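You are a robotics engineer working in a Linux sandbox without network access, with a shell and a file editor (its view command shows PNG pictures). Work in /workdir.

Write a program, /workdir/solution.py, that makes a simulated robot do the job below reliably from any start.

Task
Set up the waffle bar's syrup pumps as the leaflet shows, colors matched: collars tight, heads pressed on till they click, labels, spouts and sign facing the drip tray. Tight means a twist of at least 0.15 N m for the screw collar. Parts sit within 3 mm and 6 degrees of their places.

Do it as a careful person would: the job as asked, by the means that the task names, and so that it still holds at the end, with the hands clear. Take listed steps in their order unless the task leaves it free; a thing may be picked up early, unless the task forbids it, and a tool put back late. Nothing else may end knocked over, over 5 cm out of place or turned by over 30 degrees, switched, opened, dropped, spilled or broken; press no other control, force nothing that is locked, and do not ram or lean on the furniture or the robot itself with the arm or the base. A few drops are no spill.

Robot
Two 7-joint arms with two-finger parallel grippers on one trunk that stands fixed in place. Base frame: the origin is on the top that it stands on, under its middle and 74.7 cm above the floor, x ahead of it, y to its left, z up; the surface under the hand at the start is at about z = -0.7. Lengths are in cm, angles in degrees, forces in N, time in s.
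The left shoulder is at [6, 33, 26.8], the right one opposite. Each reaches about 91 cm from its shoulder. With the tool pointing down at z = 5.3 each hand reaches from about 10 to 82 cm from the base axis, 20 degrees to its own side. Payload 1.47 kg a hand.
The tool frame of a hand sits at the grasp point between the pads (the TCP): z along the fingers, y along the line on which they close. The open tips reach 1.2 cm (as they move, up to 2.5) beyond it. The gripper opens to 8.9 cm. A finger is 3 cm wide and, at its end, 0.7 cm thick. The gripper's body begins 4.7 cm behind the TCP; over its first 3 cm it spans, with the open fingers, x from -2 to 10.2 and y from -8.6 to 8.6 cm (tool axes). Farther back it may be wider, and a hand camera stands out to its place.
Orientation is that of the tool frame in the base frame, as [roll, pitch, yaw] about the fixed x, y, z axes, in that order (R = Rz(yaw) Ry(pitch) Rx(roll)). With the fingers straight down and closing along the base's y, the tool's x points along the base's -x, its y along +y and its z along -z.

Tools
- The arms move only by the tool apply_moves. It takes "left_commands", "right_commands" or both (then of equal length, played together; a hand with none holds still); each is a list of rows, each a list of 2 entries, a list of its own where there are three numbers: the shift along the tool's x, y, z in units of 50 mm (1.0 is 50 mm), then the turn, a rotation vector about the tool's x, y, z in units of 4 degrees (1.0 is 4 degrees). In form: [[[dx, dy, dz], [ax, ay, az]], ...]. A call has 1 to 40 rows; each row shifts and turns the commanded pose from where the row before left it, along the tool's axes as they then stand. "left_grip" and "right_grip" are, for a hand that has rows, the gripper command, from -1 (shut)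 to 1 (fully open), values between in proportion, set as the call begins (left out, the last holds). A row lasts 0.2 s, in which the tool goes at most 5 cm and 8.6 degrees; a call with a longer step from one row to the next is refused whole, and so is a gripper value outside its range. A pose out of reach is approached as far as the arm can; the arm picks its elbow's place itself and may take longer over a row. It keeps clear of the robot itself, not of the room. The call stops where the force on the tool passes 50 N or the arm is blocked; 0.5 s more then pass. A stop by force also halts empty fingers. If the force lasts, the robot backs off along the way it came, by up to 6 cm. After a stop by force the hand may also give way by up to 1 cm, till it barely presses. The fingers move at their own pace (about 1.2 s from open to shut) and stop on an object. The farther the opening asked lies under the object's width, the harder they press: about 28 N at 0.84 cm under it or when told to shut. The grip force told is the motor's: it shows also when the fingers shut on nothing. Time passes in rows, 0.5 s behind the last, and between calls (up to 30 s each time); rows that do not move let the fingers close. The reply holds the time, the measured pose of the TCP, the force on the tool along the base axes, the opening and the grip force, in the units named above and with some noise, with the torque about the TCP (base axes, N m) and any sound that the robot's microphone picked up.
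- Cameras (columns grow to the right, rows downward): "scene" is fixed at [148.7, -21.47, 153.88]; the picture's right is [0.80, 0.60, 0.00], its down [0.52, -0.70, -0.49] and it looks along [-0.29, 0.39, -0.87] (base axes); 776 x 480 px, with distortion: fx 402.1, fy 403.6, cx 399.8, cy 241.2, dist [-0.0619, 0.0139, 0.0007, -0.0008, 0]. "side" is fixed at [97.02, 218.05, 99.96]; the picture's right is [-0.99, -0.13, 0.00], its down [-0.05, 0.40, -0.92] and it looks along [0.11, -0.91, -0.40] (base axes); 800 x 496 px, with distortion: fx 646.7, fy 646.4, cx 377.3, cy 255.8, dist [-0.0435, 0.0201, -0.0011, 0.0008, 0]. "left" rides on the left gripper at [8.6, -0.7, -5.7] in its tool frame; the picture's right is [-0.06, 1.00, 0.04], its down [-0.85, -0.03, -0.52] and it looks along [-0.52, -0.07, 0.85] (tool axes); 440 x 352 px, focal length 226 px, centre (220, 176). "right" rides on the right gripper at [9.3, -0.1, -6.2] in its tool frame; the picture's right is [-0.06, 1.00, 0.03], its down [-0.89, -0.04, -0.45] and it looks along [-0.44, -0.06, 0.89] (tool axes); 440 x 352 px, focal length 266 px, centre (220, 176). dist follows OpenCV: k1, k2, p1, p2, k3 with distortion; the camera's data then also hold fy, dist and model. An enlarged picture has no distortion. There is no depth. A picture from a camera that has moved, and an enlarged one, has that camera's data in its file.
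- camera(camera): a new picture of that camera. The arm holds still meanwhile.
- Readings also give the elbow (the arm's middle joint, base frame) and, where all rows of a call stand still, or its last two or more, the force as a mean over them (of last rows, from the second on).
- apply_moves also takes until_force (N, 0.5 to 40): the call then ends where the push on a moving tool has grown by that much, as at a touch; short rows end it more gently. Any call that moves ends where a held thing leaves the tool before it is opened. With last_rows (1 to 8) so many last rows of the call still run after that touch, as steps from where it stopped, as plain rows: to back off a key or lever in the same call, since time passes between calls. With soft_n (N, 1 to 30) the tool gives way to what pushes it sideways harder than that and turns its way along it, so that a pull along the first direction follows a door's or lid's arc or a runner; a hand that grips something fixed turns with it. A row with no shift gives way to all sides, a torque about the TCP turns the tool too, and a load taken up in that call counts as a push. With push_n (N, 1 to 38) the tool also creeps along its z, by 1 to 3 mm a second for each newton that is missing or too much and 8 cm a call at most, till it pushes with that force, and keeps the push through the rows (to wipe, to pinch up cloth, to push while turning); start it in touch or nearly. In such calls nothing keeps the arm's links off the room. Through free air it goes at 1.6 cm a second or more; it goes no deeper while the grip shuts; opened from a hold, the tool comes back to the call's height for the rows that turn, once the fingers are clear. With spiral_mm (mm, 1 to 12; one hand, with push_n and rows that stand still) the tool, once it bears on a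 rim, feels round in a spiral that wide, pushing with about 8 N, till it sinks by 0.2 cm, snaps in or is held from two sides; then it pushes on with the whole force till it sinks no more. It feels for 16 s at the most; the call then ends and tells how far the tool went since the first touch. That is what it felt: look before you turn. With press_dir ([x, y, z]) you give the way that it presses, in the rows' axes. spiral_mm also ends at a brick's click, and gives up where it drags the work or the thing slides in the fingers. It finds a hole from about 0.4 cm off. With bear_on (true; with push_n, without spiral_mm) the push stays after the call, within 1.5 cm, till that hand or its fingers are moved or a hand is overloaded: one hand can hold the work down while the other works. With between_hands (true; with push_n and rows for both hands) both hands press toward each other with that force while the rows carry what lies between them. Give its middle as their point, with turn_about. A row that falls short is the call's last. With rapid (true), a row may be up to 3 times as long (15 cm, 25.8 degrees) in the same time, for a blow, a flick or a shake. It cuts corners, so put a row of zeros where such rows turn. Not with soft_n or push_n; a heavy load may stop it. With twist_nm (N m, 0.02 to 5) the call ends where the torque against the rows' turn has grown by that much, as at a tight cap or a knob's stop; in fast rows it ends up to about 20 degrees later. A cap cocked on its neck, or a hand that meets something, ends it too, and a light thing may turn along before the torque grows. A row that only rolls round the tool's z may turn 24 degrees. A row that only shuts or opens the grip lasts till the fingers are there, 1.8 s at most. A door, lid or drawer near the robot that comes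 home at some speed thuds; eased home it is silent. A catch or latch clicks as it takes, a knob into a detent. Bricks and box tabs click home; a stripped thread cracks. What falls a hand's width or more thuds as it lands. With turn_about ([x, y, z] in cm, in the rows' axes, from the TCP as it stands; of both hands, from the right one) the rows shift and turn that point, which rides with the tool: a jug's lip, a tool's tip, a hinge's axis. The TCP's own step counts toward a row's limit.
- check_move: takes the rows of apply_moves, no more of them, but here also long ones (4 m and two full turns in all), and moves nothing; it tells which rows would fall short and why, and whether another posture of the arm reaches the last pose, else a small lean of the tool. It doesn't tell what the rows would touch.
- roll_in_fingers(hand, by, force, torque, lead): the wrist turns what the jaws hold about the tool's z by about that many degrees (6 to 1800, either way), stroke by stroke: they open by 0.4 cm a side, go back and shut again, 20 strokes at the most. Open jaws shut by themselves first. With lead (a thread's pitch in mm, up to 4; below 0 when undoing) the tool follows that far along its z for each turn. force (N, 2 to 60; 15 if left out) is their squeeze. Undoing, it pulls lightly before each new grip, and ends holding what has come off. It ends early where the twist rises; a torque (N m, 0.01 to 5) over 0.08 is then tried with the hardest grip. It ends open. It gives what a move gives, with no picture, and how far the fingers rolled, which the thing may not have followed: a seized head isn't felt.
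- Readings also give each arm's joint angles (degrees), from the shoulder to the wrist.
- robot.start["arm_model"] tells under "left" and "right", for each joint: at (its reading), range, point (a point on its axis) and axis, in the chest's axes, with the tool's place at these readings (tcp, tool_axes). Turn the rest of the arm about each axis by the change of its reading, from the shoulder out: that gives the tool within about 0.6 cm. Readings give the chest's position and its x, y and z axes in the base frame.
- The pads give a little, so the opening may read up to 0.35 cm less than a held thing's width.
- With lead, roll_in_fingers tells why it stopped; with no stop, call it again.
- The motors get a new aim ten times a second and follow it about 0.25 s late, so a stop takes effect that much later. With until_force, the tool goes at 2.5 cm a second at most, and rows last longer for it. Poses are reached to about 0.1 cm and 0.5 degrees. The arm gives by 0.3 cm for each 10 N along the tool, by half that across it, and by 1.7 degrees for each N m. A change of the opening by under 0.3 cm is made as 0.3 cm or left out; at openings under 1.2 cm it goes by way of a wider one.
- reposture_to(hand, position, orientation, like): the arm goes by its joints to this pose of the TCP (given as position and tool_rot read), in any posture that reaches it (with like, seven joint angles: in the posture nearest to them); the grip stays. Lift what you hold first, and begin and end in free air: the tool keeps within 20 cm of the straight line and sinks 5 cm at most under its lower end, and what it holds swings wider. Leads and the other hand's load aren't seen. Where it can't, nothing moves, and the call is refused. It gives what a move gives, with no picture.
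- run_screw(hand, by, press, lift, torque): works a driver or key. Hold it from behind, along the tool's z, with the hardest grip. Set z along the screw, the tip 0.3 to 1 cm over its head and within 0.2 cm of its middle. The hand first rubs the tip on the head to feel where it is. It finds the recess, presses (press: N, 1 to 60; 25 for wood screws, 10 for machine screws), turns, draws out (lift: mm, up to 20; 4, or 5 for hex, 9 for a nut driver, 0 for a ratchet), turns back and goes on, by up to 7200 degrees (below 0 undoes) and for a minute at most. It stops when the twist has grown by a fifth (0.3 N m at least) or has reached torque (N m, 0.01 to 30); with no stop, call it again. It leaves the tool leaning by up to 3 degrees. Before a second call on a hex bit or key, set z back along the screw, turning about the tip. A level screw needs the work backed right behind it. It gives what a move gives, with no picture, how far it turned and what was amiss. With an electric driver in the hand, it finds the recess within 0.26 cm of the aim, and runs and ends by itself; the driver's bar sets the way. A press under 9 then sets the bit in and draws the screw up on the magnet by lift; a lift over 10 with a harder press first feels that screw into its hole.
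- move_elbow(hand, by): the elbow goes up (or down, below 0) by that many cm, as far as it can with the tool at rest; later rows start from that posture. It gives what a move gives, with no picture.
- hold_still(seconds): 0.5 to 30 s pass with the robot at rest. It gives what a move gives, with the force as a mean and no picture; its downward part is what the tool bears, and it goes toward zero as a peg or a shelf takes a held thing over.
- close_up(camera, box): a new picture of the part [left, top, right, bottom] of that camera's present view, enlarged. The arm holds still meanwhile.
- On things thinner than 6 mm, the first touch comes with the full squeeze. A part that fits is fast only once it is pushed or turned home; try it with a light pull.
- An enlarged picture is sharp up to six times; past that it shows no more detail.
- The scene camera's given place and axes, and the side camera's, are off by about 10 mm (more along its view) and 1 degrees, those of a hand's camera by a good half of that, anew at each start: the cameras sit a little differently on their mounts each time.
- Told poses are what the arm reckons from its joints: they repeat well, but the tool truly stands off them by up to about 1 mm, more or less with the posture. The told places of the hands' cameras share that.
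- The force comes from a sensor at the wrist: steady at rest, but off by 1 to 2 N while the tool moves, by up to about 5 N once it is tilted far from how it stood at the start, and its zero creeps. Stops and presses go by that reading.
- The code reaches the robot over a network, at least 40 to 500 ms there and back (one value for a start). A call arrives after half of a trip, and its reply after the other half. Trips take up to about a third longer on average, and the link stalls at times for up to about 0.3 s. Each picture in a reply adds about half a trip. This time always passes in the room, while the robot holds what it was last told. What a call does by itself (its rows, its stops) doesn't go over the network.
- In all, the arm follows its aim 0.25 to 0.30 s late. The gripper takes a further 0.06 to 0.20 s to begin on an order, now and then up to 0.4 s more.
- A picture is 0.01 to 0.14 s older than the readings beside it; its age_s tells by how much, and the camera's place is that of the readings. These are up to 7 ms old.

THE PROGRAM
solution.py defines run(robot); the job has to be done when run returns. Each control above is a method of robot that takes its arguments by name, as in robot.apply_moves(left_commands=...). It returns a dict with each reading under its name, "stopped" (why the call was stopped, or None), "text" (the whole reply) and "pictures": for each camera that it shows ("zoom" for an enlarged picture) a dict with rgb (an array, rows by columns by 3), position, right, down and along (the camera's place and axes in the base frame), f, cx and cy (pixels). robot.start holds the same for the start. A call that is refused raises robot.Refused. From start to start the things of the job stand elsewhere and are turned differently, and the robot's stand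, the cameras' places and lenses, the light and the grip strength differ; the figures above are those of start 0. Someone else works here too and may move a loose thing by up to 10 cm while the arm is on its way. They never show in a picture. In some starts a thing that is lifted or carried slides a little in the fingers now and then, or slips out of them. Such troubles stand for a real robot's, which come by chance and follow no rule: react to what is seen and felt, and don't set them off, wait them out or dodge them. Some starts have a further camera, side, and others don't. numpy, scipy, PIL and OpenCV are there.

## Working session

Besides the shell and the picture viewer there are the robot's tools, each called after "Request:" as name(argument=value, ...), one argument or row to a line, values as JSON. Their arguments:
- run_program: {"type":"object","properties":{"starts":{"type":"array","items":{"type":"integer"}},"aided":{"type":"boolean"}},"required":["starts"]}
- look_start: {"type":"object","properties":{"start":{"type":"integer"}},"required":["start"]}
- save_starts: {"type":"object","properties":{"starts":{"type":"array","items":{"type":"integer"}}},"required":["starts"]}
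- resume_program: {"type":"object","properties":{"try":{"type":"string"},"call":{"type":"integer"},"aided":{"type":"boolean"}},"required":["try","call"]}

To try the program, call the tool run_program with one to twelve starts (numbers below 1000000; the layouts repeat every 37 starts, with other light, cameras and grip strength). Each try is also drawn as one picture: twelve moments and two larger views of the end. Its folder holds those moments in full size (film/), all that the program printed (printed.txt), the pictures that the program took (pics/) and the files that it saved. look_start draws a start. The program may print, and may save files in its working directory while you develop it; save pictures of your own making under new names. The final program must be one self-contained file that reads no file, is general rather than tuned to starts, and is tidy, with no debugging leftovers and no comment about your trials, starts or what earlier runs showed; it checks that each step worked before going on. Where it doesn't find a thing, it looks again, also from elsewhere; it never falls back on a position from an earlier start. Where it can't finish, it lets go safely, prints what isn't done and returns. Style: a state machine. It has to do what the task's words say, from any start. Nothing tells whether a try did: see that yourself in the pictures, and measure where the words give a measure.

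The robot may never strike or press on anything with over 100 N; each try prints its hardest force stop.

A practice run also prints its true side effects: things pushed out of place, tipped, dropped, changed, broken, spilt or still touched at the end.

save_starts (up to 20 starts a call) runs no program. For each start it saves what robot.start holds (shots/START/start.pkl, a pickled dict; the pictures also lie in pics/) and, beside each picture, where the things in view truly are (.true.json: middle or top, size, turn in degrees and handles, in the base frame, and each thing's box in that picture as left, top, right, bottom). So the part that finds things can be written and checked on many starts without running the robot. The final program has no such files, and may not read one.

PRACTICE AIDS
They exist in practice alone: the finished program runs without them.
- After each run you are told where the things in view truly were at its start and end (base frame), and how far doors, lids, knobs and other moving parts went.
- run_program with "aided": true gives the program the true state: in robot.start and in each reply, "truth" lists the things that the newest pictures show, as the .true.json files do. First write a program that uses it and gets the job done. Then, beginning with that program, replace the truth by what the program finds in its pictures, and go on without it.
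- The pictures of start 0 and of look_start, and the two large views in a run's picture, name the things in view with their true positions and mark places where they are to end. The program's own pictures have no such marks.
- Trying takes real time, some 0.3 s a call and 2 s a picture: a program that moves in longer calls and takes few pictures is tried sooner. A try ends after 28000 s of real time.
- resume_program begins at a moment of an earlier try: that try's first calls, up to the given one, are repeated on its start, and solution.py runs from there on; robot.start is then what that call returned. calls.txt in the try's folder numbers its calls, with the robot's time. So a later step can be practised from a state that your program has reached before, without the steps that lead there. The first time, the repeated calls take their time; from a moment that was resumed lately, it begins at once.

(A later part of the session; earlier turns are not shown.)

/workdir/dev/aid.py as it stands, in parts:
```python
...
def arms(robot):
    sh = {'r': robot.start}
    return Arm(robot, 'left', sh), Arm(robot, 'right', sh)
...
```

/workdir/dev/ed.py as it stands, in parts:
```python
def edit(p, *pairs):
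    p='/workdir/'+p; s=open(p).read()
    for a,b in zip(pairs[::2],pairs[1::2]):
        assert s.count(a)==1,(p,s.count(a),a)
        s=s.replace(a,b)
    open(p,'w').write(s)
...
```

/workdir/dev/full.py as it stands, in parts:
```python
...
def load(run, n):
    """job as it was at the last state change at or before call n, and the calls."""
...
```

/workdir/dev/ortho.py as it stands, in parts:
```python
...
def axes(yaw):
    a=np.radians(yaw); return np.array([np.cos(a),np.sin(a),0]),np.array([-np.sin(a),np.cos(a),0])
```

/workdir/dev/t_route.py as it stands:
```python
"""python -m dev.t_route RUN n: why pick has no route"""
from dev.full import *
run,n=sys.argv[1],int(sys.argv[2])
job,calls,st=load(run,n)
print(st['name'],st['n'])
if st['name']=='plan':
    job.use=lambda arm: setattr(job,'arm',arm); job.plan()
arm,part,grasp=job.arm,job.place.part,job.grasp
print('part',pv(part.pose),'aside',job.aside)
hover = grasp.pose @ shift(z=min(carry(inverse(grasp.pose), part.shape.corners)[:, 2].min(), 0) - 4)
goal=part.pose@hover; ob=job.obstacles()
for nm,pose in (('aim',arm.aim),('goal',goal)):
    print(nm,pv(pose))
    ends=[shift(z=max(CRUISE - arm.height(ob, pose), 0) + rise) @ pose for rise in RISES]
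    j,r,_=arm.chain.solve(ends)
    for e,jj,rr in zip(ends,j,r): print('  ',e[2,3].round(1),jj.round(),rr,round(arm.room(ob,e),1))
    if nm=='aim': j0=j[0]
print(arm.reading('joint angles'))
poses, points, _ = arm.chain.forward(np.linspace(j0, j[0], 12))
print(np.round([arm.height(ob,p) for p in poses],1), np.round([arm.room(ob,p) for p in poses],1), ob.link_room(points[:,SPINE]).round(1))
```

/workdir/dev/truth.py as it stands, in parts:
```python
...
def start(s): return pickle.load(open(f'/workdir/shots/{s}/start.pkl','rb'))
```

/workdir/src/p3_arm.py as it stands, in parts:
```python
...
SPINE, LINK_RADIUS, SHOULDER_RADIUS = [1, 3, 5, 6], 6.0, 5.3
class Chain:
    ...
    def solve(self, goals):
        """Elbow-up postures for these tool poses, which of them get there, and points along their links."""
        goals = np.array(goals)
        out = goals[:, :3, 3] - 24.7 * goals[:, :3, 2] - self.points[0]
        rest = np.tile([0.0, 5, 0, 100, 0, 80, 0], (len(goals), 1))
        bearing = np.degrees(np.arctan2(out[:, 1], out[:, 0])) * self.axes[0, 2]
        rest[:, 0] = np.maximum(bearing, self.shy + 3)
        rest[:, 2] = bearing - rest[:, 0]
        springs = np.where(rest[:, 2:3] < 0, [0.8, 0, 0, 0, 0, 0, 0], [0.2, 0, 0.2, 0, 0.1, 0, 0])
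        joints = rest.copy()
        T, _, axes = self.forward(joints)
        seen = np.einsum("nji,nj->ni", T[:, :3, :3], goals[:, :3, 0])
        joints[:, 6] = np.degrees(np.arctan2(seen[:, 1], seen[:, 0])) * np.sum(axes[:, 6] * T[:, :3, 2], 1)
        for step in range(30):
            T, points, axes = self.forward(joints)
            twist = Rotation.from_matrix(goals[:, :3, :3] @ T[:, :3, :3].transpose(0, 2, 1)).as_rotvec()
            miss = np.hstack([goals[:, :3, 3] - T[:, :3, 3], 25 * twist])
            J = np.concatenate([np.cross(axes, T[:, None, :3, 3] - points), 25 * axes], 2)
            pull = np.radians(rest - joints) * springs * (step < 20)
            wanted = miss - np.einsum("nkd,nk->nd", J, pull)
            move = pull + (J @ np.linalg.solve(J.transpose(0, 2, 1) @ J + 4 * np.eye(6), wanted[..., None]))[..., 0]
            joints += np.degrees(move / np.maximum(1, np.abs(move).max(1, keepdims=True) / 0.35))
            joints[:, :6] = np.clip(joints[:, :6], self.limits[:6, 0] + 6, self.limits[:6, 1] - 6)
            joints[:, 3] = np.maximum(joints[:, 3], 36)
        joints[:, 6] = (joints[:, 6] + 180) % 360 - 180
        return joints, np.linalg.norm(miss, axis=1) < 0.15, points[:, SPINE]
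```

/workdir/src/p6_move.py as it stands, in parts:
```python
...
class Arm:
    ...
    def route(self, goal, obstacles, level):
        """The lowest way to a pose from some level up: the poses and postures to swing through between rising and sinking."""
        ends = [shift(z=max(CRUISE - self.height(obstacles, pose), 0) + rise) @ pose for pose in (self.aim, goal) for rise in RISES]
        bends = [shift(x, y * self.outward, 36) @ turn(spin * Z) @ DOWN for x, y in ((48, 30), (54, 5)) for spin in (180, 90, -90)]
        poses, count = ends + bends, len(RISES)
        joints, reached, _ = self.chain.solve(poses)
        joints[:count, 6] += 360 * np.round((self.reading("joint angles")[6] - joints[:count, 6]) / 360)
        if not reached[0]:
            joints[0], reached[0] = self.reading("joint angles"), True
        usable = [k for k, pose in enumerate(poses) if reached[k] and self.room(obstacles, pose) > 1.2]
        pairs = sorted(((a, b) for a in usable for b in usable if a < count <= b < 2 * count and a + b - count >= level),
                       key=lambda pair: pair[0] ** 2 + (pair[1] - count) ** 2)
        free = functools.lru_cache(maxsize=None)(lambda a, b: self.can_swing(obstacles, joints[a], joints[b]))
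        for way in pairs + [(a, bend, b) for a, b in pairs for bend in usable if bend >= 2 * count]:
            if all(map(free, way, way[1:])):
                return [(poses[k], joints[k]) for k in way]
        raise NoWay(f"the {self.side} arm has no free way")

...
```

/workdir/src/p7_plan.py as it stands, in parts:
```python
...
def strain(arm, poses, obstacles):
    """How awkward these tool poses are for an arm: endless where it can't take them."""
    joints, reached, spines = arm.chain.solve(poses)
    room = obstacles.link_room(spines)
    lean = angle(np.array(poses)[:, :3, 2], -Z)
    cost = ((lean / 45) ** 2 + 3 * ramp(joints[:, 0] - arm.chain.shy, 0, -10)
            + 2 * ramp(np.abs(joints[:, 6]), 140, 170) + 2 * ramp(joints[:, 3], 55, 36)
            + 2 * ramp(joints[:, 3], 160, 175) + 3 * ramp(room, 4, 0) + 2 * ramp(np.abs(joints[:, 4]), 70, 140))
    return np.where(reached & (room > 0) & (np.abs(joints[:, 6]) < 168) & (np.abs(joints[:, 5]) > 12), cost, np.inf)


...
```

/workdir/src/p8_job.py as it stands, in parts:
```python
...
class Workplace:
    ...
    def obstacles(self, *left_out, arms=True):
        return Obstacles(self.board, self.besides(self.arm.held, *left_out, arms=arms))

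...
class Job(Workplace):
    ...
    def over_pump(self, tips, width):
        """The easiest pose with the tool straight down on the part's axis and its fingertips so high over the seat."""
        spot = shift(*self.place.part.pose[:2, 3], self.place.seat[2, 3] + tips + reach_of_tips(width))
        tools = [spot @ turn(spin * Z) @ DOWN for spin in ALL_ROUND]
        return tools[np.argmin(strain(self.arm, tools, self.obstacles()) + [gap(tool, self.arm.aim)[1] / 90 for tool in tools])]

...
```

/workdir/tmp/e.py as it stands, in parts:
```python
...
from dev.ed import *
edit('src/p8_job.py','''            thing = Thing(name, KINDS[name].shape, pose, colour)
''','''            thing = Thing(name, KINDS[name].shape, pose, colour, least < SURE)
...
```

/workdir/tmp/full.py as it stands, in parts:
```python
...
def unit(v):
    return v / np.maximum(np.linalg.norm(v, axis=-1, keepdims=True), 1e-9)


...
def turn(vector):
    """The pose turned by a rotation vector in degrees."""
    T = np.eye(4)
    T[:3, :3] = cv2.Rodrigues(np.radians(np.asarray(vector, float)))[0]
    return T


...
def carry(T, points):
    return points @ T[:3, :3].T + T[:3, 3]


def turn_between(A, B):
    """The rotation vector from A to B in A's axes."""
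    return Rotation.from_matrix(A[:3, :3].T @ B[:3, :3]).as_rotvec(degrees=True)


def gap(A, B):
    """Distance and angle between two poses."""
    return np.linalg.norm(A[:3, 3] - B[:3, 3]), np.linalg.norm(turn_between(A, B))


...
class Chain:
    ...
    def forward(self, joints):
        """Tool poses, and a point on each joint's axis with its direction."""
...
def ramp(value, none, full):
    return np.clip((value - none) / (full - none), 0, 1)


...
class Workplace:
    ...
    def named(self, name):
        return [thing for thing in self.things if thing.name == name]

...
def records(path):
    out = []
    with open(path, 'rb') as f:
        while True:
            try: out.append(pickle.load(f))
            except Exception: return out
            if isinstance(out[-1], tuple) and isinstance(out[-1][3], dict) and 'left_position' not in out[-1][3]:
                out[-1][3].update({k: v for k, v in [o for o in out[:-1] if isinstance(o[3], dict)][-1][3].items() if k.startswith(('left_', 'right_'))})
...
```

```bash
cd /workdir && ls dev runs && cat dev/full.py && cat dev/wrap.py && cat mk.sh && cat dev/t_lean.py
```

```text
dev:
__pycache__
aid.py
ba0.py
core.py
data.py
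e1.py
e10.py
e2.py
e3.py
e4.py
e5.py
e6.py
e7.py
e8.py
e9.py
ed.py
exp.py
fake.py
full.py
lib0.py
mk_pairs.py
mont.py
ortho.py
show.py
sum.py
t_aff.py
t_cal.py
t_close.py
t_col.py
t_col2.py
t_find.py
t_fing.py
t_fix.py
t_hold.py
t_hold2.py
t_lab.py
t_leaf.py
t_lean.py
t_moved.py
t_or.py
t_parts.py
t_plan.py
t_route.py
t_sign.py
t_slide.py
t_sur.py
t_tray.py
t_tune.py
t_x.py
t_y.py
tmp_survey.py
tr.sh
truth.py
v.py
wrap.py

runs:
000_fake10
000_fake19
000_fake2
000_fake3
000_fake9
003_start0
004_start0
005_start0
007_start0
008_start0
009_start2
010_start1
010_start10
010_start11
010_start12
010_start19
010_start3
010_start4
010_start5
010_start6
010_start7
010_start8
010_start9
011_start1
012_start0
013_start0
014_start0
015_start0
016_start1
017_start0
017_start3
018_start0
018_start3
019_start0
020_start0
021_start0
022_start111
022_start112
022_start113
022_start115
022_start116
022_start117
022_start118
022_start120
026_start149
026_start150
026_start151
026_start156
026_start158
026_start162
026_start165
026_start166
026_start167
026_start175
026_start176
026_start182
027_start196
027_start197
027_start198
027_start200
027_start201
027_start204
027_start205
027_start206
027_start207
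027_start208
027_start209
027_start210
028_start235
028_start239
028_start241
028_start246
028_start248
028_start251
028_start252
028_start253
028_start254
028_start255
028_start257
028_start258
029_start259
029_start260
029_start261
029_start262
029_start263
029_start264
029_start265
029_start266
029_start267
029_start268
029_start269
029_start278
"""src + dev wrapper, importable offline."""
import glob, sys
sys.path.insert(0,'/workdir')
_src = '\n'.join(open(f).read() for f in sorted(glob.glob('/workdir/src/p*.py'))) + '\nRESUME=None\n' + open('/workdir/dev/wrap.py').read()
open('/workdir/tmp/full.py','w').write(_src)
exec(compile(_src, '/workdir/tmp/full.py', 'exec'))
Dev.out = None; _log = log
def log(*a):
    if Dev.out: _log(*a)
from dev.mont import montage
def draw(view, things, others=(), scale=2, colour=(0,255,0)):
    im = cv2.resize(view.rgb, None, fx=scale, fy=scale, interpolation=cv2.INTER_CUBIC)
    for t in things:
        w = view.outline(t.shape, t.pose, [o for o in others if o is not t])
        for p in view.project(carry(t.pose, t.shape.points[w]))[0] * scale - 0.5:
            cv2.circle(im, tuple((p * 16).astype(int)), 12, colour, -1, cv2.LINE_AA, 4)
    return im
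def load(run, n):
    """job as it was at the last state change at or before call n, and the calls."""
    folder = '/workdir/runs/' + run
    calls = {c[0]: c for c in records(folder + '/calls.pkl')}
    st = [s for s in records(folder + '/states.pkl') if s['n'] <= n][-1]
    readings = {}
    for k in sorted(calls):
        if k <= st['n'] and isinstance(calls[k][3], dict): readings.update(calls[k][3])
    job, st = restore(folder, n, None, readings)
    return job, calls, st
def pics(job, calls, a, b):
    return [view_of(calls[k], job.arms[calls[k][2]['camera'] == 'left']) for k in sorted(calls) if a <= k <= b and calls[k][1] == 'close_up']


# ================= DEV WRAPPER (not part of the final program) =================
import pickle, os, sys, time, traceback, copy
np.set_printoptions(precision=2, suppress=True, linewidth=220)
MID = dict(caddy=(3.75,-3.85,1.9), tray=(0,0,.9), grate=(0,0,.7), sign=(0,0,5), crock=(0,0,4.5), barrel=(0,0,5.1), collar=(0,0,.8), head=(0,-2,1.25), leaflet=(0,0,13.25))
class Dev: fits = []; n = 0; out = None; truth = {}; job = None; t0 = time.time(); pics = 0
def log(*a):
    print(f'{Dev.n:4d}', *a, file=Dev.out or sys.stdout, flush=True)
def pv(T): return f"{T[:3,3].round(2)} z{T[:3,2].round(2)} yaw{np.degrees(np.arctan2(T[1,0],T[0,0])):.1f}"
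def terr(name, pose):
    m = carry(pose, np.array(MID[name], float))
    ts = [t for t in Dev.truth.values() if t['name'].split()[-1] == name]
    if not ts: return ''
    t = min(ts, key=lambda t: np.linalg.norm(m - t['centre']))
    return f"ERR{(m - t['centre']).round(2)} tilt {angle(pose[:3,2], Z):.1f}/{t['tilt']} yaw {t['yaw']}"
class Recorder:
    def __init__(self, robot):
        self._r, self.start, self.Refused = robot, robot.start, robot.Refused
        self._k = 0; self._dump(('start', {}, robot.start))
    def _dump(self, item):
        name, kw, r = item
        if isinstance(r, dict):
            self._rd = {**self.__dict__.get('_rd', {}), **{k: v for k, v in r.items() if k.startswith(('left_', 'right_'))}}; r = {**self._rd, **r}
        if isinstance(r, dict) and r.get('pictures'):
            r = dict(r); r['pictures'] = {k: {**p, 'rgb': cv2.imencode('.jpg', np.ascontiguousarray(p['rgb']), [cv2.IMWRITE_JPEG_QUALITY, 98, cv2.IMWRITE_JPEG_SAMPLING_FACTOR, cv2.IMWRITE_JPEG_SAMPLING_FACTOR_444])[1]} for k, p in r['pictures'].items()}
        with open('calls.pkl', 'ab') as f: pickle.dump((Dev.n, name, kw, r), f)
    def __getattr__(self, name):
        if name.startswith('_'): raise AttributeError(name)
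        def call(**kw):
            Dev.n += 1
            opts = {k: (np.round(v, 2).tolist() if not isinstance(v, str) else v) for k, v in kw.items() if 'commands' not in k and k not in ('box', 'like', 'camera', 'hand', 'position', 'orientation')}
            try: r = getattr(self._r, name)(**kw)
            except self.Refused as e:
                log('   REFUSED', name, opts, np.round(kw.get('position', 0), 1), np.round(kw.get('like', 0)), e); self._dump((name, kw, str(e))); raise
            self._dump((name, kw, r))
            if name == 'close_up':
                Dev.pics += 1; Dev.truth = dict(enumerate(r.get('truth') or []))
                log('   .pic', kw['camera'])
            else:
                side = kw.get('hand') or ('left' if 'left_commands' in kw else 'right')
                extra = {k: v for k, v in r.items() if k not in ('pictures','text','truth','t','chest position','chest axes','arm_model') and not k.startswith(('left_','right_')) and 'joints allow' not in k and v is not None and k != 'stops so far'}
                extra = {k: (v.split('hand): ')[-1].split('; the comm')[0].replace('the force on the tool changed by as much as was asked', 'TOUCH') if isinstance(v, str) else v) for k, v in extra.items() if not k.startswith('stopped in')}
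                if name != 'check_move': log('   ' + ('!' if extra or set(opts) - {side + '_grip', 'until_force'} else '.') + side[0], name[:5], len(kw.get(side + '_commands', [])), opts or '', r.get(side + '_position'), r.get(side + '_tool_rot'), 'F', r.get(side + '_force'), 'w', r.get(side + '_gripper_width'), extra or '')
            return r
        return call
def snapshot(job, name):
    st = dict(name=name, n=Dev.n)
    shapes = {id(k.shape): n for n, k in KINDS.items()}; shapes[id(HOLDERS)] = 'holders'
    class P(pickle.Pickler):
        def persistent_id(self, o):
            if isinstance(o, Shape) and id(o) in shapes: return ('shape', shapes[id(o)])
            if o is job.robot: return ('robot', 0)
            if o is job.arms[0].readings: return ('readings', 0)
            if isinstance(o, View): return ('view', (getattr(o, 'n', 0), job.arms[1].lens is o.lens))
            if isinstance(o, Fitting): return ('fitting', [n for n, f in FITTINGS.items() if f is o][0])
    import types; m = sys.modules.setdefault(Arm.__module__, types.ModuleType(Arm.__module__)); m.__dict__.update({k: globals()[k] for k in ('Thing','Lens','Arm','Chain','Place','Grasp','Shape','Imprint')})
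    import io; b = io.BytesIO(); P(b).dump(job.__dict__); st['job'] = b.getvalue()
    with open('states.pkl', 'ab') as f: pickle.dump(st, f)
def records(path):
    out = []
    with open(path, 'rb') as f:
        while True:
            try: out.append(pickle.load(f))
            except Exception: return out
            if isinstance(out[-1], tuple) and isinstance(out[-1][3], dict) and 'left_position' not in out[-1][3]:
                out[-1][3].update({k: v for k, v in [o for o in out[:-1] if isinstance(o[3], dict)][-1][3].items() if k.startswith(('left_', 'right_'))})
def decode(r):
    if isinstance(r, dict) and r.get('pictures'):
        r = dict(r); r['pictures'] = {k: {**p, 'rgb': cv2.imdecode(p['rgb'], 1)} for k, p in r['pictures'].items()}
    return r
def view_of(rec, arm):
    n, name, kw, r = rec; r = decode(r); side = kw['camera']
    v = View(r['pictures']['zoom'], arm.lens, arm.mount, r[side+'_gripper_width']); v.n = n; v.truth = r.get('truth'); return v
def restore(folder, n, robot, readings):
    import io
    st = [s for s in records(folder + '/states.pkl') if s['n'] <= n]
    st = [s for s in st if s['n'] == st[-1]['n']][0]
    calls = {c[0]: c for c in records(folder + '/calls.pkl')}; views = []
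    class U(pickle.Unpickler):
        def find_class(self, module, name):
            return globals()[name] if name in ('Thing','Lens','Arm','Chain','Place','Grasp','Shape','Imprint') else super().find_class(module, name)
        def persistent_load(self, p):
            k, v = p
            if k == 'view':
                if v[0] not in calls: return None
                views.append((View.__new__(View), v)); return views[-1][0]
            return {'shape': lambda: HOLDERS if v == 'holders' else KINDS[v].shape, 'robot': lambda: robot, 'readings': lambda: readings, 'fitting': lambda: FITTINGS[v]}[k]()
    job = Job.__new__(Job); job.__dict__.update(U(io.BytesIO(st['job'])).load())
    for v, (k, left) in views: v.__dict__.update(view_of(calls[k], job.arms[int(left)]).__dict__)
    for arm in job.arms:
        if not hasattr(arm.chain, 'shy'):
            arm.chain.shy = 24.0
            for t in job.things:
                if t.name == 'leaflet': arm.chain.mind(t)
    job.__dict__.setdefault('seeks', 0)
    for t in job.things: t.__dict__.setdefault('gone', False)
    Dev.job = job
    return job, st
def spy(owner, name, after):
    f = owner[name] if isinstance(owner, dict) else getattr(owner, name)
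    def g(*a, **k):
        t = time.process_time(); r = f(*a, **k); after(r, time.process_time() - t, *a, **k); return r
    if isinstance(owner, dict): owner[name] = g
    else: setattr(owner, name, g)
def state_spy(name):
    f = getattr(Job, name)
    def g(self):
        log(f'== {name} [{self.place and self.place.title}] {self.arm.side} {time.time() - Dev.t0:.0f}s')
        if Dev.out: snapshot(self, name)
        try: return f(self)
        except Trouble as e: log('TROUBLE', e); raise
        except Exception as e: log('TROUBLE EXC', traceback.format_exc()); raise
    setattr(Job, name, g)
for _n in 'survey read_labels choose seek trace locate plan pick carry_over insert tighten press check recover finish hand_over put_down inspect take_stock aim_spout'.split():
    if hasattr(Job, _n): state_spy(_n)
def _search(r, t, name, colour, *a, **k):
    d = distinct(r)[:4]
    log(' search', name, colour or '', [round(float(s), 2) for s, _ in d], pv(r[0][1]) if r else '', terr(name, r[0][1]) if r else '', f'{t:.1f}s')
spy(globals(), 'search', _search)
spy(globals(), 'plan_pick', lambda r, t, arm, part, *a: log(' plan_pick', arm.side, f'{r[0]:.1f}', r[1] and pv(part.pose @ r[1].pose), r[2], f'{t:.1f}s'))
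spy(globals(), 'marked_way', lambda r, t, *a: log(' marked', pv(r[0]), r[1]))
spy(Arm, 'shoot', lambda r, t, *a: setattr(r, 'n', Dev.n))
spy(Arm, 'travel', lambda r, t, *a: t > 3 and log(' slow travel', f'{t:.1f}s'))
spy(Job, 'refine', lambda r, t, self, part, *a: log(' refine', part.name, pv(part.pose), terr(part.name, part.pose)))
spy(Job, 'review_hold', lambda r, t, self, *a: log(' hold', 'SLID' if r else '', Dev.fits[-1], max(Dev.fits[-28:-1]), 'vs grasp', (self.arm.hold @ self.grasp.pose)[:3,3].round(2), turn_between(np.eye(4), self.arm.hold @ self.grasp.pose).round(1), terr(self.arm.held.name, self.arm.held.pose)))
spy(Job, 'above_seat', lambda r, t, *a: log(' above', round(r, 2)))
spy(Place, 'misfit', lambda r, t, *a: log(' misfit', np.round(r, 2)))
def _fit(r, t, shape, pose, views, *a, **k):
    who = sys._getframe(2).f_code.co_name
    if who == '<genexpr>': who = sys._getframe(3).f_code.co_name
    if who in ('slide', 'trial'): Dev.fits = Dev.fits[-30:] + [round(float(r[1]), 2)]
    elif who == 'follow_caddy': log('   caddy', len(views), f'share {r[1]:.2f}', (r[0] - pose)[:2,3].round(2), f'{gap(pose, r[0])[1]:.1f} stray {CADDY.stray(pose, r[0]):.2f}', terr('caddy', r[0]))
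    elif who not in ('settled', 'refine'): log('   fit', who, len(views), f'share {r[1]:.2f}', (carry(r[0], shape.middle) - carry(pose, shape.middle)).round(2), f'{gap(pose, r[0])[1]:.1f}')
spy(globals(), 'fit', _fit)
def run(robot):
    Dev.out = open('trace.txt', 'w')
    if RESUME: Dev.n = RESUME[1]
    robot = Recorder(robot)
    try:
        if RESUME:
            job, st = restore('/workdir/runs/' + RESUME[0], RESUME[1], robot, dict(robot.start))
            first = getattr(job, RESUME[2] if len(RESUME) > 2 else st['name'])
            def once(): del job.survey; return first
            job.survey = once
        else: job = Job(robot)
        Dev.job = job
        job.run()
    except Exception:
        log(traceback.format_exc()); print(traceback.format_exc()[-600:])
    import resource
    print(f'mem {resource.getrusage(0).ru_maxrss // 1024} calls {Dev.n} pics {Dev.pics} real {time.time() - Dev.t0:.0f}s cpu {time.process_time():.0f}s')
#!/bin/bash
# mk.sh final | dev ['("run",call[,"state"])'] [extra.py]
cd /workdir
if [ "$1" = final ]; then cat src/p*.py > solution.py
else (cat src/p*.py; echo; echo "RESUME = ${2:-None}"; cat dev/wrap.py $3) > solution.py; fi
python -m py_compile solution.py && wc -l solution.py
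from dev.full import *
from dev.truth import things as tthings
D=[]
for f in sorted(glob.glob('runs/02[6-9]*')+glob.glob('runs/03*')):
    R=records(f+'/calls.pkl'); st=R[0][3]
    S=records(f+'/states.pkl')
    ls=[t for c in R if isinstance(c[3],dict) for t in c[3].get('truth') or [] if 'leaflet' in t['name']]
    if not ls: continue
    poses=[shift(*t['centre'])@turn(t['yaw']*Z)@shift(*-np.array(MID['leaflet'])) for t in (ls[0],ls[-1])]
    for side in ('left','right'):
        ch=Chain(st['arm_model'][side],st['chest position'],st['chest axes'])
        C=[c for c in R if isinstance(c[3],dict) and c[1]!='close_up']
        J=np.array([c[3][side+'_joint angles'] for c in C]); _,P,A=ch.forward(J)
        D.append(dict(run=f[5:],side=side,n=[c[0] for c in C],J=J,P=P,A=A,lean=np.array([any(side in k and 'leant' in k for k in c[3]) for c in C]),pose=poses[0],moved=gap(*poses)))
pickle.dump(D,open('tmp/lean.pkl','wb'))
```

```bash
cd /workdir && cat > dev/t_x.py <<'E'
from dev.full import *
D=pickle.load(open('tmp/lean.pkl','rb'))
edge=np.vstack([np.linspace((-21,y,26.5),(21,y,26.5),85) for y in (5.3,6.3)]+[np.linspace((x,5.3,26.5),(x,-9.65,0.57),60) for x in(-21,21)]+[np.linspace((x,6.3,26.5),(x,9.65,0.57),60) for x in(-21,21)])
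for d in D:
    sg=-1 if d['side']=='left' else 1
    P,A,J=d['P'],d['A'],d['J']
    h=P[:,1]+sg*8.5*A[:,1]; up=A[:,2]*np.sign(A[0,2,2]); e=P[:,1]+22*up
    beads=np.stack([h*(1-s)+e*s for s in np.linspace(0,1,12)],1)
    dist=cKDTree(carry(d['pose'],edge)).query(beads)[0]
    m=dist.min(1); i=m.argmin()
    if m[i]<6.3 or d['lean'].any():
        job,_,_=load(d['run'],100) if False else (None,None,None)
        print(d['run'][:3],d['run'][9:],d['side'][0],f"{m[i]:.1f} bead{dist[i].argmin()} n{d['n'][i]} J{J[i,:3].round()} n<6:{(m<6).sum()}", 'LEAN' if d['lean'].any() else '', np.round(d['moved'],1), carry(d['pose'],np.array([-sg*21,5.8,26.5])).round(1))
E
OMP_NUM_THREADS=1 python -m dev.t_x
```

```text
026 149 l 4.2 bead0 n37 J[-38. -17.  -2.] n<6:198  [0. 0.] [15.4 24.5 25.6]
026 150 l 2.9 bead0 n501 J[-51.  -4.  -1.] n<6:156  [0.7 2. ] [15.7 26.6 26.2]
026 151 l 4.5 bead0 n38 J[-39. -17.  -1.] n<6:187  [0. 0.] [15.  23.3 26.4]
026 158 l 4.1 bead0 n667 J[-39. -17.  -1.] n<6:183  [0.1 0. ] [15.7 25.4 26.2]
026 162 l 6.0 bead0 n106 J[-39. -17.  -1.] n<6:0  [0. 0.] [17.9 26.6 26.4]
026 165 r 4.6 bead0 n117 J[-44. -34.  -2.] n<6:121  [0. 0.] [ 16.3 -24.8  25.6]
026 166 l 4.3 bead0 n388 J[-41.   3.  -2.] n<6:196 LEAN [0.1 1. ] [14.9 23.3 26.4]
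026 167 l 5.1 bead0 n563 J[-12. -17.  -0.] n<6:61 LEAN [1.4 3. ] [ 8.2 19.7 25.8]
026 167 r 6.0 bead0 n88 J[-39. -17.  -1.] n<6:187  [1.4 3. ] [ 15.5 -21.7  25.8]
026 175 l 3.5 bead0 n333 J[-45. -29.  -1.] n<6:146  [0.4 1. ] [15.9 28.2 26.2]
026 176 r 4.9 bead0 n138 J[-38.  -1.  -6.] n<6:315  [0. 0.] [ 16.7 -27.1  26.4]
026 182 l 4.7 bead0 n367 J[-30.   2.   2.] n<6:228  [0. 0.] [13.4 21.8 26.2]
027 196 l 5.9 bead0 n41 J[-23. -42.   0.] n<6:21  [0. 0.] [12.  19.8 25.8]
027 196 r 5.8 bead0 n554 J[ 3. -4. -4.] n<6:1  [0. 0.] [ 11.2 -22.2  25.8]
027 200 l 5.7 bead0 n224 J[  4.  31. -20.] n<6:17  [0. 0.] [10.4 21.1 26.2]
027 201 r 6.2 bead0 n279 J[-34.  -6. -14.] n<6:0  [0. 0.] [ 17.6 -31.   26.2]
027 204 l 5.1 bead0 n339 J[  0.   9. -28.] n<6:227  [0. 0.] [ 8.  19.8 25.8]
027 204 r 6.0 bead0 n0 J[-33.  35.  46.] n<6:0  [0. 0.] [ 15.3 -21.6  25.8]
027 209 l 4.5 bead0 n384 J[ 4. 15. 42.] n<6:35  [3.4 1. ] [10.2 23.6 26.2]
027 210 l 4.1 bead2 n434 J[ -2.  51. -45.] n<6:52 LEAN [0.2 1. ] [12.6 27.1 26.4]
028 239 r 5.2 bead2 n42 J[  9.  53. -39.] n<6:10  [0. 0.] [ 11.1 -23.   25.6]
028 241 l 5.1 bead0 n514 J[ -1.  -2. -12.] n<6:199  [0. 0.] [ 8.  19.8 25.8]
028 241 r 6.3 bead0 n441 J[-28. -18. -11.] n<6:0  [0. 0.] [ 15.3 -21.6  25.8]
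028 246 l 4.7 bead2 n225 J[ 16.  48. -37.] n<6:71  [0. 0.] [10.2 23.6 26.2]
028 253 r 5.8 bead1 n56 J[-1. 33.  1.] n<6:8  [0. 0.] [ 13.1 -25.   26.2]
028 254 l 5.6 bead0 n299 J[-21.  -8.  15.] n<6:3  [0. 0.] [14.  21.6 26.4]
028 255 r 6.0 bead2 n42 J[-0. 38. -7.] n<6:2  [0. 0.] [ 13.2 -26.1  25.8]
029 259 l 5.7 bead0 n310 J[-12. -63. -36.] n<6:175  [0. 0.] [10.7 19.7 25.8]
029 260 l 5.4 bead1 n537 J[-4. 47. -8.] n<6:161  [0. 0.] [13.  23.8 25.6]
029 261 l 4.9 bead2 n465 J[-1. 52. -9.] n<6:10  [0.3 0. ] [13.4 25.6 26.2]
029 262 l 5.0 bead2 n625 J[ 10.  54. -13.] n<6:10 LEAN [0. 0.] [10.9 22.2 26.4]
029 262 r 6.3 bead0 n149 J[ -7. -38.  -6.] n<6:0  [0. 0.] [ 11.7 -19.8  26.4]
029 264 r 6.1 bead0 n160 J[ -7. -11. -11.] n<6:0  [0. 0.] [ 11.9 -20.5  25.6]
029 269 l 4.9 bead2 n590 J[17. 50. -7.] n<6:46  [0. 0.] [10.2 23.  26.2]
029 278 l 5.1 bead0 n428 J[ -3.  -2. -16.] n<6:142  [0. 0.] [ 8.  19.8 25.8]
```

```bash
cd /workdir && cat > dev/t_x.py <<'E'
from dev.full import *
from scipy.optimize import least_squares
D=pickle.load(open('tmp/lean.pkl','rb'))
edge=np.vstack([np.linspace((-21,y,26.5),(21,y,26.5),85) for y in (5.3,6.3)]+[np.linspace((x,5.3,26.5),(x,-9.65,0.57),60) for x in(-21,21)]+[np.linspace((x,6.3,26.5),(x,9.65,0.57),60) for x in(-21,21)])
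for run,n,side in [('027_start210',434,'left'),('028_start239',42,'right'),('028_start246',225,'left'),('029_start261',465,'left'),('029_start262',625,'left'),('029_start269',590,'left'),('027_start209',384,'left'),('029_start260',537,'left')]:
    d=[d for d in D if d['run']==run and d['side']==side][0]
    job,calls,st=load(run,n); arm=job.arms[side=='left']; ch=arm.chain
    tree=cKDTree(carry(d['pose'],edge)); sg=-1 if side=='left' else 1
    def dist(J):
        T,P,A=ch.forward(J[None]); h=P[:,1]+sg*8.5*A[:,1]; up=A[:,2]*np.sign(ch.axes[2,2]); e=P[:,1]+22*up
        return tree.query(np.stack([h*(1-s)+e*s for s in np.linspace(0,1,12)],1))[0].min()
    J=np.array(calls[n][3][side+'_joint angles']); T=ch.forward(J[None])[0][0]
    lf=job.named('leaflet')
    print(run,st['name'],calls[n][1],T[:3,3].round(),T[:3,2].round(1),'shy',ch.shy,'leaf err',lf and (carry(lf[0].pose,np.array([-sg*21,5.8,26.5]))-carry(d['pose'],np.array([-sg*21,5.8,26.5]))).round(1))
    q=J.copy(); out=[]
    for j1 in J[0]+np.arange(0,60,8):
        def f(x):
            U=ch.forward(np.r_[j1,x][None])[0][0]; return np.r_[(U-T)[:3,3],turn_between(U,T)*.4]
        r=least_squares(f,q[1:]); q=np.r_[j1,r.x]
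        if r.cost>0.01: break
        out.append(f'{j1:.0f}/{q[1]:.0f}/{q[2]:.0f}:{dist(q):.1f}')
    print('   ',' '.join(out))
E
OMP_NUM_THREADS=1 python -m dev.t_x
```

```text
027_start210 trace reposture_to [71. 58. 18.] [ 0.3 -0.2 -0.9] shy 0.0 leaf err [0.1 0.  0.3]
    -2/51/-45:4.1 6/62/-70:3.6
028_start239 take_stock reposture_to [ 68. -40.  15.] [-0.2  0.2 -1. ] shy 9.0 leaf err [-0.1  0.   0.3]
    9/53/-39:5.2 17/62/-63:4.9
028_start246 plan apply_moves [61. 41.  4.] [-0.2 -0.2 -1. ] shy 15.0 leaf err [-0.1 -0.1  0.3]
    16/48/-37:4.7 24/54/-50:4.8 32/66/-68:3.9
029_start261 plan apply_moves [74. 41. 15.] [-0.   0.1 -1. ] shy -3.0 leaf err [-0.2  0.   0.2]
    -1/52/-9:4.9 7/54/-26:5.2 15/59/-46:5.1 23/76/-89:3.0
029_start262 plan apply_moves [71. 24. 15.] [-0.2 -0.2 -1. ] shy 9.0 leaf err [-0.   0.1  0.3]
    10/54/-13:5.0 18/57/-32:5.2 26/65/-59:4.7
029_start269 plan apply_moves [70. 19.  3.] [-0.  0. -1.] shy 15.0 leaf err [-0.2 -0.2  0.3]
    17/50/-7:4.9 25/51/-18:5.4 33/54/-31:5.5 41/60/-45:5.2 49/71/-64:4.0
027_start209 tighten roll_in_fingers [41. -1. 13.] [-0.  0. -1.] shy 15.0 leaf err [-0.2 -0.1  0.2]
    4/15/42:4.5 12/13/33:5.6 20/12/25:6.8 28/11/17:7.8 36/11/8:8.9 44/11/0:9.9 52/11/-8:10.8 60/11/-16:11.7
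029_start260 plan apply_moves [72. 42. 15.] [-0.1 -0.  -1. ] shy -6.0 leaf err [-0.   0.1  0.3]
    -4/47/-8:5.4 4/49/-22:5.9 12/53/-38:6.2 20/61/-61:5.7
```

```bash
cd /workdir && cat > dev/t_x.py <<'E'
from dev.full import *
for f in sorted(glob.glob('runs/027_start209')+glob.glob('runs/029*')):
    R=records(f+'/calls.pkl'); out=[]
    for a,b in zip(R,R[1:]):
        if b[1]=='roll_in_fingers' and isinstance(b[3],dict):
            s=b[2]['hand']; ja,jb=(np.array(c[3][s+'_joint angles']) for c in (a,b))
            out.append(f"{s[0]}{ja[0]:.0f}>{jb[0]:.0f}({ja[6]:.0f}>{jb[6]:.0f})")
    print(f[-3:],' '.join(out))
E
OMP_NUM_THREADS=1 python -m dev.t_x
```

```text
209 l52>26(125>-45) l26>32(-45>-6) l40>4(105>-67) l4>10(-67>-27)
259 l41>22(-118>-112) l22>24(-112>-73) l27>18(-125>-125) l18>18(-125>-91) l27>22(-135>-135) l22>20(-135>-92)
260 l55>29(115>-54) l29>34(-54>-22) l46>32(-56>-52) l32>33(-52>-14) l24>22(-3>-4) l22>24(-4>28)
261 l42>32(0>2) l32>27(2>-26) l28>23(37>-144) l23>22(-144>-94) l27>34(27>-152) l34>18(-152>8)
262 l54>38(-62>-55) l38>41(-55>-16) l48>26(-113>-108) l26>27(-108>-73) l42>29(-121>-120) l29>27(-120>-78)
263 l49>25(139>-32) l25>23(-32>-49) l38>27(-32>-30) l27>29(-30>12) l26>17(94>-85) l17>17(-85>-46)
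264 l50>16(6>-157) l16>22(-157>-110) l44>34(0>2) l34>24(2>-16) l29>16(53>-126) l16>17(-126>-85)
265 l54>30(128>-41) l30>36(-41>-8) l46>20(92>-79) l20>24(-79>-43) l39>22(130>-47) l22>24(-47>-8)
266 l42>25(-131>-128) l25>25(-128>-89) l24>18(40>-139) l18>19(-139>-91) l28>25(-135>-136) l25>22(-136>-95)
267 l42>32(-15>-12) l32>19(-12>-27) l34>14(37>-140) l14>15(-140>-101) l24>18(132>-48) l18>17(-48>-9)
268 l55>43(-6>-3) l43>38(-3>-25) l46>32(-57>-53) l32>19(-53>-10) l30>18(86>-93) l18>20(-93>-53)
269 l44>23(-118>-110) l23>25(-110>-71) l38>27(-35>-34) l27>27(-34>5) l35>25(-88>-88) l25>22(-88>-48)
278 l45>23(-131>-124) l23>16(-124>-84) l46>29(42>-138) l29>29(-138>24) l31>34(63>-117) l34>29(-117>-117) l29>27(-117>-117)
```

```bash
cd /workdir && cat dev/ed.py dev/v.py dev/tr.sh dev/sum.py && cp -r src old/src_v2_run029 && python - <<'E'
from dev.ed import *
edit('src/p3_arm.py',
'''        """Elbow-up postures for these tool poses, which of them get there, and points along their links."""''',
'''        """Elbow-up postures for these tool poses, which of them get there, points along their links, and their bulges."""''',
'''        return joints, np.linalg.norm(miss, axis=1) < 0.15, points[:, SPINE]''',
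'''        inward = axes[:, 1] * np.sign(self.axes[1] @ (self.points[0] * [0, -1, 0] @ turn(self.zero[0] * self.axes[0])[:3, :3].T))
        bulges = points[:, 1] + 7 * inward + 4 * unit(points[:, 3] - points[:, 1])
        return joints, np.linalg.norm(miss, axis=1) < 0.15, points[:, SPINE], bulges''')
E
python - <<'E'
import pickle,numpy as np
np.set_printoptions(precision=2,suppress=True)
for s in (0,1,2):
    st=pickle.load(open(f'/workdir/shots/{s}/start.pkl','rb'))
    for side in ('left','right'):
        m=st['arm_model'][side]; print(side,m['at'][:3],np.array(m['axis'])[:3].tolist(),np.array(m['point'])[:4].tolist())
E
```

```text
def edit(p, *pairs):
    p='/workdir/'+p; s=open(p).read()
    for a,b in zip(pairs[::2],pairs[1::2]):
        assert s.count(a)==1,(p,s.count(a),a)
        s=s.replace(a,b)
    open(p,'w').write(s)
def method(p, name, new):
    """replace a def (any indent) by name"""
    import re
    p='/workdir/'+p; s=open(p).read()
    ms=list(re.finditer(r'^( *)def %s\('%name,s,re.M)); assert len(ms)==1,(name,len(ms))
    m=ms[0]; e=re.compile(r'\n+(?= {0,%d}\S)|\n*\Z'%len(m[1])).search(s,m.end())
    open(p,'w').write(s[:m.start()]+new.strip('\n')+s[e.start():])
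"""python -m dev.v RUN a b [n] [scale] [raw]: pictures of calls a..b with the things as known at call n (default b)."""
from dev.full import *
run, a, b = sys.argv[1], int(sys.argv[2]), int(sys.argv[3])
n = int(sys.argv[4]) if len(sys.argv) > 4 else b
sc = float(sys.argv[5]) if len(sys.argv) > 5 else 1
job, calls, st = load(run, n); V = pics(job, calls, a, b)
T = [] if len(sys.argv) > 6 else job.things
montage([draw(v, T, T) for v in V], min(len(V), int(4 / sc)), 'tmp/m.png', [v.n for v in V], sc / 2)
#!/bin/bash
# tr.sh RUN a b [width] [all]: trace lines of calls a..b
awk -v a=$2 -v b=$3 '$1>=a && $1<=b' /workdir/runs/$1/trace.txt | ( [ -n "$5" ] && grep -v "\.pic" || grep -v "^ *[0-9]* *\.\(pic\|[lr]\)" ) | sed -E "s/\{'until_force': ([0-9]+)\}/u\1/; s/\{'push_n.*0\]\}/SPIRAL/; s/'stopped': //; s/  +/ /g; s/ pump's//; s/\[ /[/g" | cut -c1-${4:-170}
"""python dev/sum.py 'glob': one compact report per run"""
import sys, glob, re
for d in sorted(glob.glob('/workdir/runs/'+sys.argv[1])):
    try: L=open(d+'/trace.txt').read().splitlines()
    except OSError: continue
    out=[]; place=state=''; t=''
    for i,l in enumerate(L):
        m=re.match(r' *(\d+) == (\w+) \[(.*)\] (\w+) (\d+s)',l)
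        if m:
            state,place,t=m[2],m[3].replace(" pump's",""),m[5]
            if state in('seek','hand_over','put_down'): out.append(f'{m[1]} {place}: {state}')
        elif 'TROUBLE' in l: out.append(f'{l.split()[0]} {place}/{state}: {l.split("TROUBLE")[1][:90]}'+(' '+[x for x in L[i+1:i+60] if 'Error' in x][0][:150] if 'EXC' in l and any('Error' in x for x in L[i+1:i+60]) else ''))
        elif 'SLID' in l: out.append(f'{l.split()[0]} {place}: {l.split("hold")[1][:130]}')
        elif 'REFUSED' in l: out.append(f'{l.split()[0]} {place}/{state}: REFUSED {l[-70:]}')
        elif 'spiral_mm' in l: out.append(f'{l.split()[0]} {place}: spiral')
        elif re.search('leant|thud|left the tool|crack|50 N|blocked',l): out.append(f'{l.split()[0]} {place}/{state}: {l[l.rfind("{"):][:150]}')
    try: P=open(d+'/printed.txt').read().strip().splitlines()[-2:]
    except OSError: P=[f'... at {place}/{state} {t}']
    print('#',d.split('/')[-1],*P); 
    for o in out[:int(sys.argv[2]) if len(sys.argv)>2 else 25]: print('   ',o)
left [48.47, -29.18, -26.31] [[0.0, 0.0, -1.0], [0.7486, 0.663, 0.0], [0.3233, -0.365, -0.8731]] [[6.0, 33.0, 0.0], [6.0, 33.0, 0.0], [-3.47, 43.7, 25.58], [0.99, 42.16, 27.88]]
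right [4.87, 10.35, 26.08] [[0.0, 0.0, 1.0], [-0.0848, 0.9964, 0.0], [0.179, 0.0152, 0.9837]] [[6.0, -33.0, 0.0], [6.0, -33.0, 0.0], [11.25, -32.55, 28.83], [15.67, -29.86, 27.98]]
left [50.56, -16.67, -25.65] [[0.0, 0.0, -1.0], [0.7722, 0.6353, 0.0], [0.1822, -0.2215, -0.958]] [[6.0, 33.0, 0.0], [6.0, 33.0, 0.0], [0.66, 39.49, 28.07], [5.3, 37.43, 29.43]]
right [66.15, -16.8, -36.83] [[0.0, 0.0, 1.0], [-0.9146, 0.4043, 0.0], [-0.1169, -0.2644, 0.9573]] [[6.0, -33.0, 0.0], [6.0, -33.0, 0.0], [2.58, -40.75, 28.05], [7.08, -38.34, 29.27]]
left [-11.44, -25.23, -0.03] [[0.0, 0.0, -1.0], [-0.1983, 0.9801, 0.0], [0.4178, 0.0845, -0.9046]] [[6.0, 33.0, 0.0], [6.0, 33.0, 0.0], [-6.24, 30.52, 26.51], [-1.59, 31.47, 28.75]]
right [19.1, 2.51, 10.0] [[0.0, 0.0, 1.0], [-0.3273, 0.9449, 0.0], [0.0413, 0.0143, 0.999]] [[6.0, -33.0, 0.0], [6.0, -33.0, 0.0], [7.21, -32.58, 29.28], [11.79, -30.03, 29.05]]
```

```bash
cd /workdir && python - <<'E'
from dev.ed import *
edit('src/p3_arm.py',
'''        inward = axes[:, 1] * np.sign(self.axes[1] @ (self.points[0] * [0, -1, 0] @ turn(self.zero[0] * self.axes[0])[:3, :3].T))
        bulges = points[:, 1] + 7 * inward + 4 * unit(points[:, 3] - points[:, 1])
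''',
'''        bulges = points[:, 1] - 7 * np.sign(self.points[0, 1]) * axes[:, 1] + 4 * unit(points[:, 2] - points[:, 1])
''',
'''points along their links, and their bulges."""''','''points along their links, and where the upper arm bulges."""''')
edit('src/p7_plan.py',
'''    joints, reached, spines = arm.chain.solve(poses)''','''    joints, reached, spines, bulges = arm.chain.solve(poses)''',
'''3 * ramp(joints[:, 0] - arm.chain.shy, 0, -10)
''','''3 * ramp(joints[:, 0] - arm.chain.shy, 0, -10) + 10 * ramp(obstacles.tree.query(bulges)[0], 6.6, 4.6)
''')
edit('src/p6_move.py','joints, reached, _ = self.chain.solve(poses)','joints, reached, *_ = self.chain.solve(poses)')
edit('src/p8_job.py',
'''        return tools[np.argmin(strain(self.arm, tools, self.obstacles()) + [gap(tool, self.arm.aim)[1] / 90 for tool in tools])]''',
'''        costs = strain(self.arm, tools, self.obstacles()) + 1.5 * (self.arm.chain.solve(tools)[0][:, 6] > -10)
        return tools[np.argmin(costs + [gap(tool, self.arm.aim)[1] / 180 for tool in tools])]''')
E
grep -n "solve(" src/*.py dev/fake.py dev/t_route.py dev/t_plan.py
dev/tr.sh 029_start278 556 640 190; OMP_NUM_THREADS=1 python -m dev.v 029_start278 560 603 603 1 raw
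```

```text
src/p3_arm.py:44:    def solve(self, goals):
src/p3_arm.py:64:            move = pull + (J @ np.linalg.solve(J.transpose(0, 2, 1) @ J + 4 * np.eye(6), wanted[..., None]))[..., 0]
src/p4_sight.py:180:            step = np.linalg.solve(normal, pull)
src/p6_move.py:145:        joints, reached, *_ = self.chain.solve(poses)
src/p7_plan.py:66:    joints, reached, spines, bulges = arm.chain.solve(poses)
src/p8_job.py:551:        costs = strain(self.arm, tools, self.obstacles()) + 1.5 * (self.arm.chain.solve(tools)[0][:, 6] > -10)
dev/fake.py:21:            q, ok, sp = self.arms[k].chain.solve([T])
dev/t_route.py:15:    j,r,_=arm.chain.solve(ends)
 560 search collar [0.35, 0.32, 0.31, 0.28] [28.37 -16.05 0.63] z[-0.25 0.04 -0.97] yaw-7.1 ERR[-11.83 -11.12 -10.44] tilt 165.3/0 yaw -127.0 3.6s
 560 search collar [0.52, 0.43, 0.31, 0.28] [28.48 -17.04 0.48] z[-0.19 -0.09 -0.98] yaw104.5 ERR[-11.67 -12.22 -10.6 ] tilt 167.7/0 yaw -127.0 3.7s
 560 search collar [1.22, 0.66, 0.56, 0.53] [78.87 65.71 1.88] z[-0.71 -0.09 -0.7 ] yaw-84.8 ERR[13.7 46.94 0.32] tilt 134.6/180 yaw -176.0 20.5s
 560 == take_stock [red collar] left 2079s
 566 search collar [0.96] [64.54 18.74 0.26] z[0.01 0. 1. ] yaw-6.6 ERR[-0.05 0.04 0.06] tilt 0.3/180 yaw -176.0 0.7s
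 566 refine collar [64.55 18.74 0.17] z[0. 0. 1.] yaw-6.6 ERR[-0.05 0.04 -0.03] tilt 0.0/180 yaw -176.0
 566 == choose [red collar] left 2112s
 566 == locate [red collar] left 2112s
 572 search collar [1.02] [64.58 18.73 0.26] z[0. 0. 1.] yaw-9.5 ERR[-0.02 0.03 0.06] tilt 0.2/180 yaw -176.0 0.7s
 572 refine collar [64.58 18.73 0.17] z[0. 0. 1.] yaw-9.5 ERR[-0.02 0.03 -0.03] tilt 0.0/180 yaw -176.0
 572 misfit [27.26 9.3 0. ]
 572 == plan [red collar] left 2123s
 572 plan_pick left 0.5 [64.58 18.73 2.85] z[-0. -0. -1.] yaw-0.0 5.93 6.0s
 572 == pick [red collar] left 2129s
 576 fit pick 1 share 0.40 [-0.08 -0.01 0.01] 0.1
 576 fit pick 3 share 0.66 [-0. -0. 0.09] 1.2
 576 refine collar [64.58 18.73 0.17] z[0. 0. 1.] yaw-0.0 ERR[-0.02 0.03 -0.03] tilt 0.0/180 yaw -176.0
 581 fit __init__ 1 share 0.41 [-0.04 -0. 0.12] 0.1
 582 == carry_over [red collar] left 2154s
 585 caddy 1 share 0.80 [-0.01 -0.02] 0.0 stray 0.03 ERR[-0.07 0.08 -0.03] tilt 0.0/0 yaw 97.0
 586 hold 0.63 0.7 vs grasp [-0.03 0. -0.07] [0. 0. 0.] ERR[-0.08 0.01 -0.03] tilt 0.1/180 yaw -132.0
 587 == insert [red collar] left 2166s
 588 !l apply 40 u4 [38.2, 12.16, 13.2] [179.9, 0.0, 36.7] F [0.0, 0.1, 0.5] w 3.72 {'TOUCH'}
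 588 above 1.12
 589 !l apply 4 SPIRAL [38.3, 11.92, 13.18] [-179.9, -0.5, 36.9] F [-3.6, 1.4, 9.1] w 3.67 {'the left tool went since the first touch': [0.03, -0.15, -0.02]}
 589 above 1.1
 589 TROUBLE the part does not go in
 589 == recover [red collar] left 2256s
 589 == put_down [red collar] left 2256s
 593 !l apply 21 u4 [58.75, 24.98, 2.73] [179.9, -0.3, 0.0] F [-0.1, -0.1, 0.6] w 3.67 {'TOUCH'}
 595 == choose [red collar] left 2297s
 595 == locate [red collar] left 2297s
 603 search collar [1.05] [58.68 25. 0.27] z[0.01 0. 1. ] yaw-3.8 ERR[-0.01 0.1 0.07] tilt 0.3/180 yaw -167.0 0.7s
 603 refine collar [58.69 25. 0.18] z[0. 0. 1.] yaw-3.8 ERR[-0.01 0.1 -0.02] tilt 0.0/180 yaw -167.0
 603 misfit [24.25 9.3 0. ]
 603 == plan [red collar] left 2311s
 603 plan_pick left 0.5 [58.69 25. 2.85] z[-0. -0. -1.] yaw-0.0 5.93 7.4s
 603 == pick [red collar] left 2318s
 607 fit pick 1 share 0.46 [-0.04 -0.01 0.01] 0.1
 607 fit pick 3 share 0.65 [-0. -0. 0.1] 3.7
 607 refine collar [58.69 24.99 0.18] z[0. 0. 1.] yaw-0.0 ERR[-0.01 0.09 -0.02] tilt 0.0/180 yaw -167.0
 612 fit __init__ 1 share 0.41 [-0.02 -0. 0.1 ] 0.2
 613 == carry_over [red collar] left 2343s
 616 caddy 1 share 0.80 [-0.03 -0. ] 0.0 stray 0.04 ERR[-0.09 0.1 -0.03] tilt 0.0/0 yaw 97.0
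 617 hold SLID 0.08 0.71 vs grasp [-0.11 -0. -0.27] [0. 0.1 0. ] ERR[-0.13 -0.06 -0.1 ] tilt 0.1/180 yaw -128.0
 619 caddy 1 share 0.81 [0.03 0. ] 0.0 stray 0.04 ERR[-0.04 0.11 -0.03] tilt 0.0/0 yaw 97.0
 620 hold 0.68 0.73 vs grasp [-0.11 -0. -0.27] [0. 0.1 0. ] ERR[-0.11 -0.02 -0.12] tilt 0.1/180 yaw -128.0
 621 == insert [red collar] left 2359s
 622 !l apply 40 u4 [38.23, 12.15, 14.83] [179.9, 0.0, 36.9] F [-0.2, -0.2, 0.3] w 3.67 {'TOUCH'}
 622 above 2.95
 623 !l apply 4 SPIRAL [38.16, 11.89, 12.96] [-179.9, 0.3, 36.9] F [-0.1, -0.3, 0.4] w 3.67 {'it sank and bears again, or is held from two sides', 'the left tool went since the first touch':
 623 above 1.08
 625 == tighten [red collar] left 2390s
 629 !l roll_ 0 {'by': 540, 'force': 15, 'torque': 0.25, 'lead': 3} [38.14, 11.84, 12.74] [179.9, 0.0, -150.3] F [-0.1, -0.3, 0.1] w 5.64 {'fingers rolled': 540.0, 'strokes': 4}
 630 !l roll_ 0 {'by': 540, 'force': 15, 'torque': 0.25, 'lead': 3} [37.99, 11.8, 12.65] [179.6, 0.1, -150.5] F [0.0, -0.4, 0.0] w 5.56 {'fingers rolled': 540.0, 'strokes': 4}
 631 !l roll_ 0 {'by': 540, 'force': 15, 'torque': 0.25, 'lead': 3} [38.05, 11.83, 12.51] [179.9, 0.5, -150.3] F [-0.2, -0.6, -0.1] w 5.64 {'fingers rolled': 540.0, 'strokes': 4}
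 633 TROUBLE the collar does not come tight
 633 == recover [red collar] left 2656s
 633 == choose [red collar] left 2656s
 633 == locate [red collar] left 2656s
```

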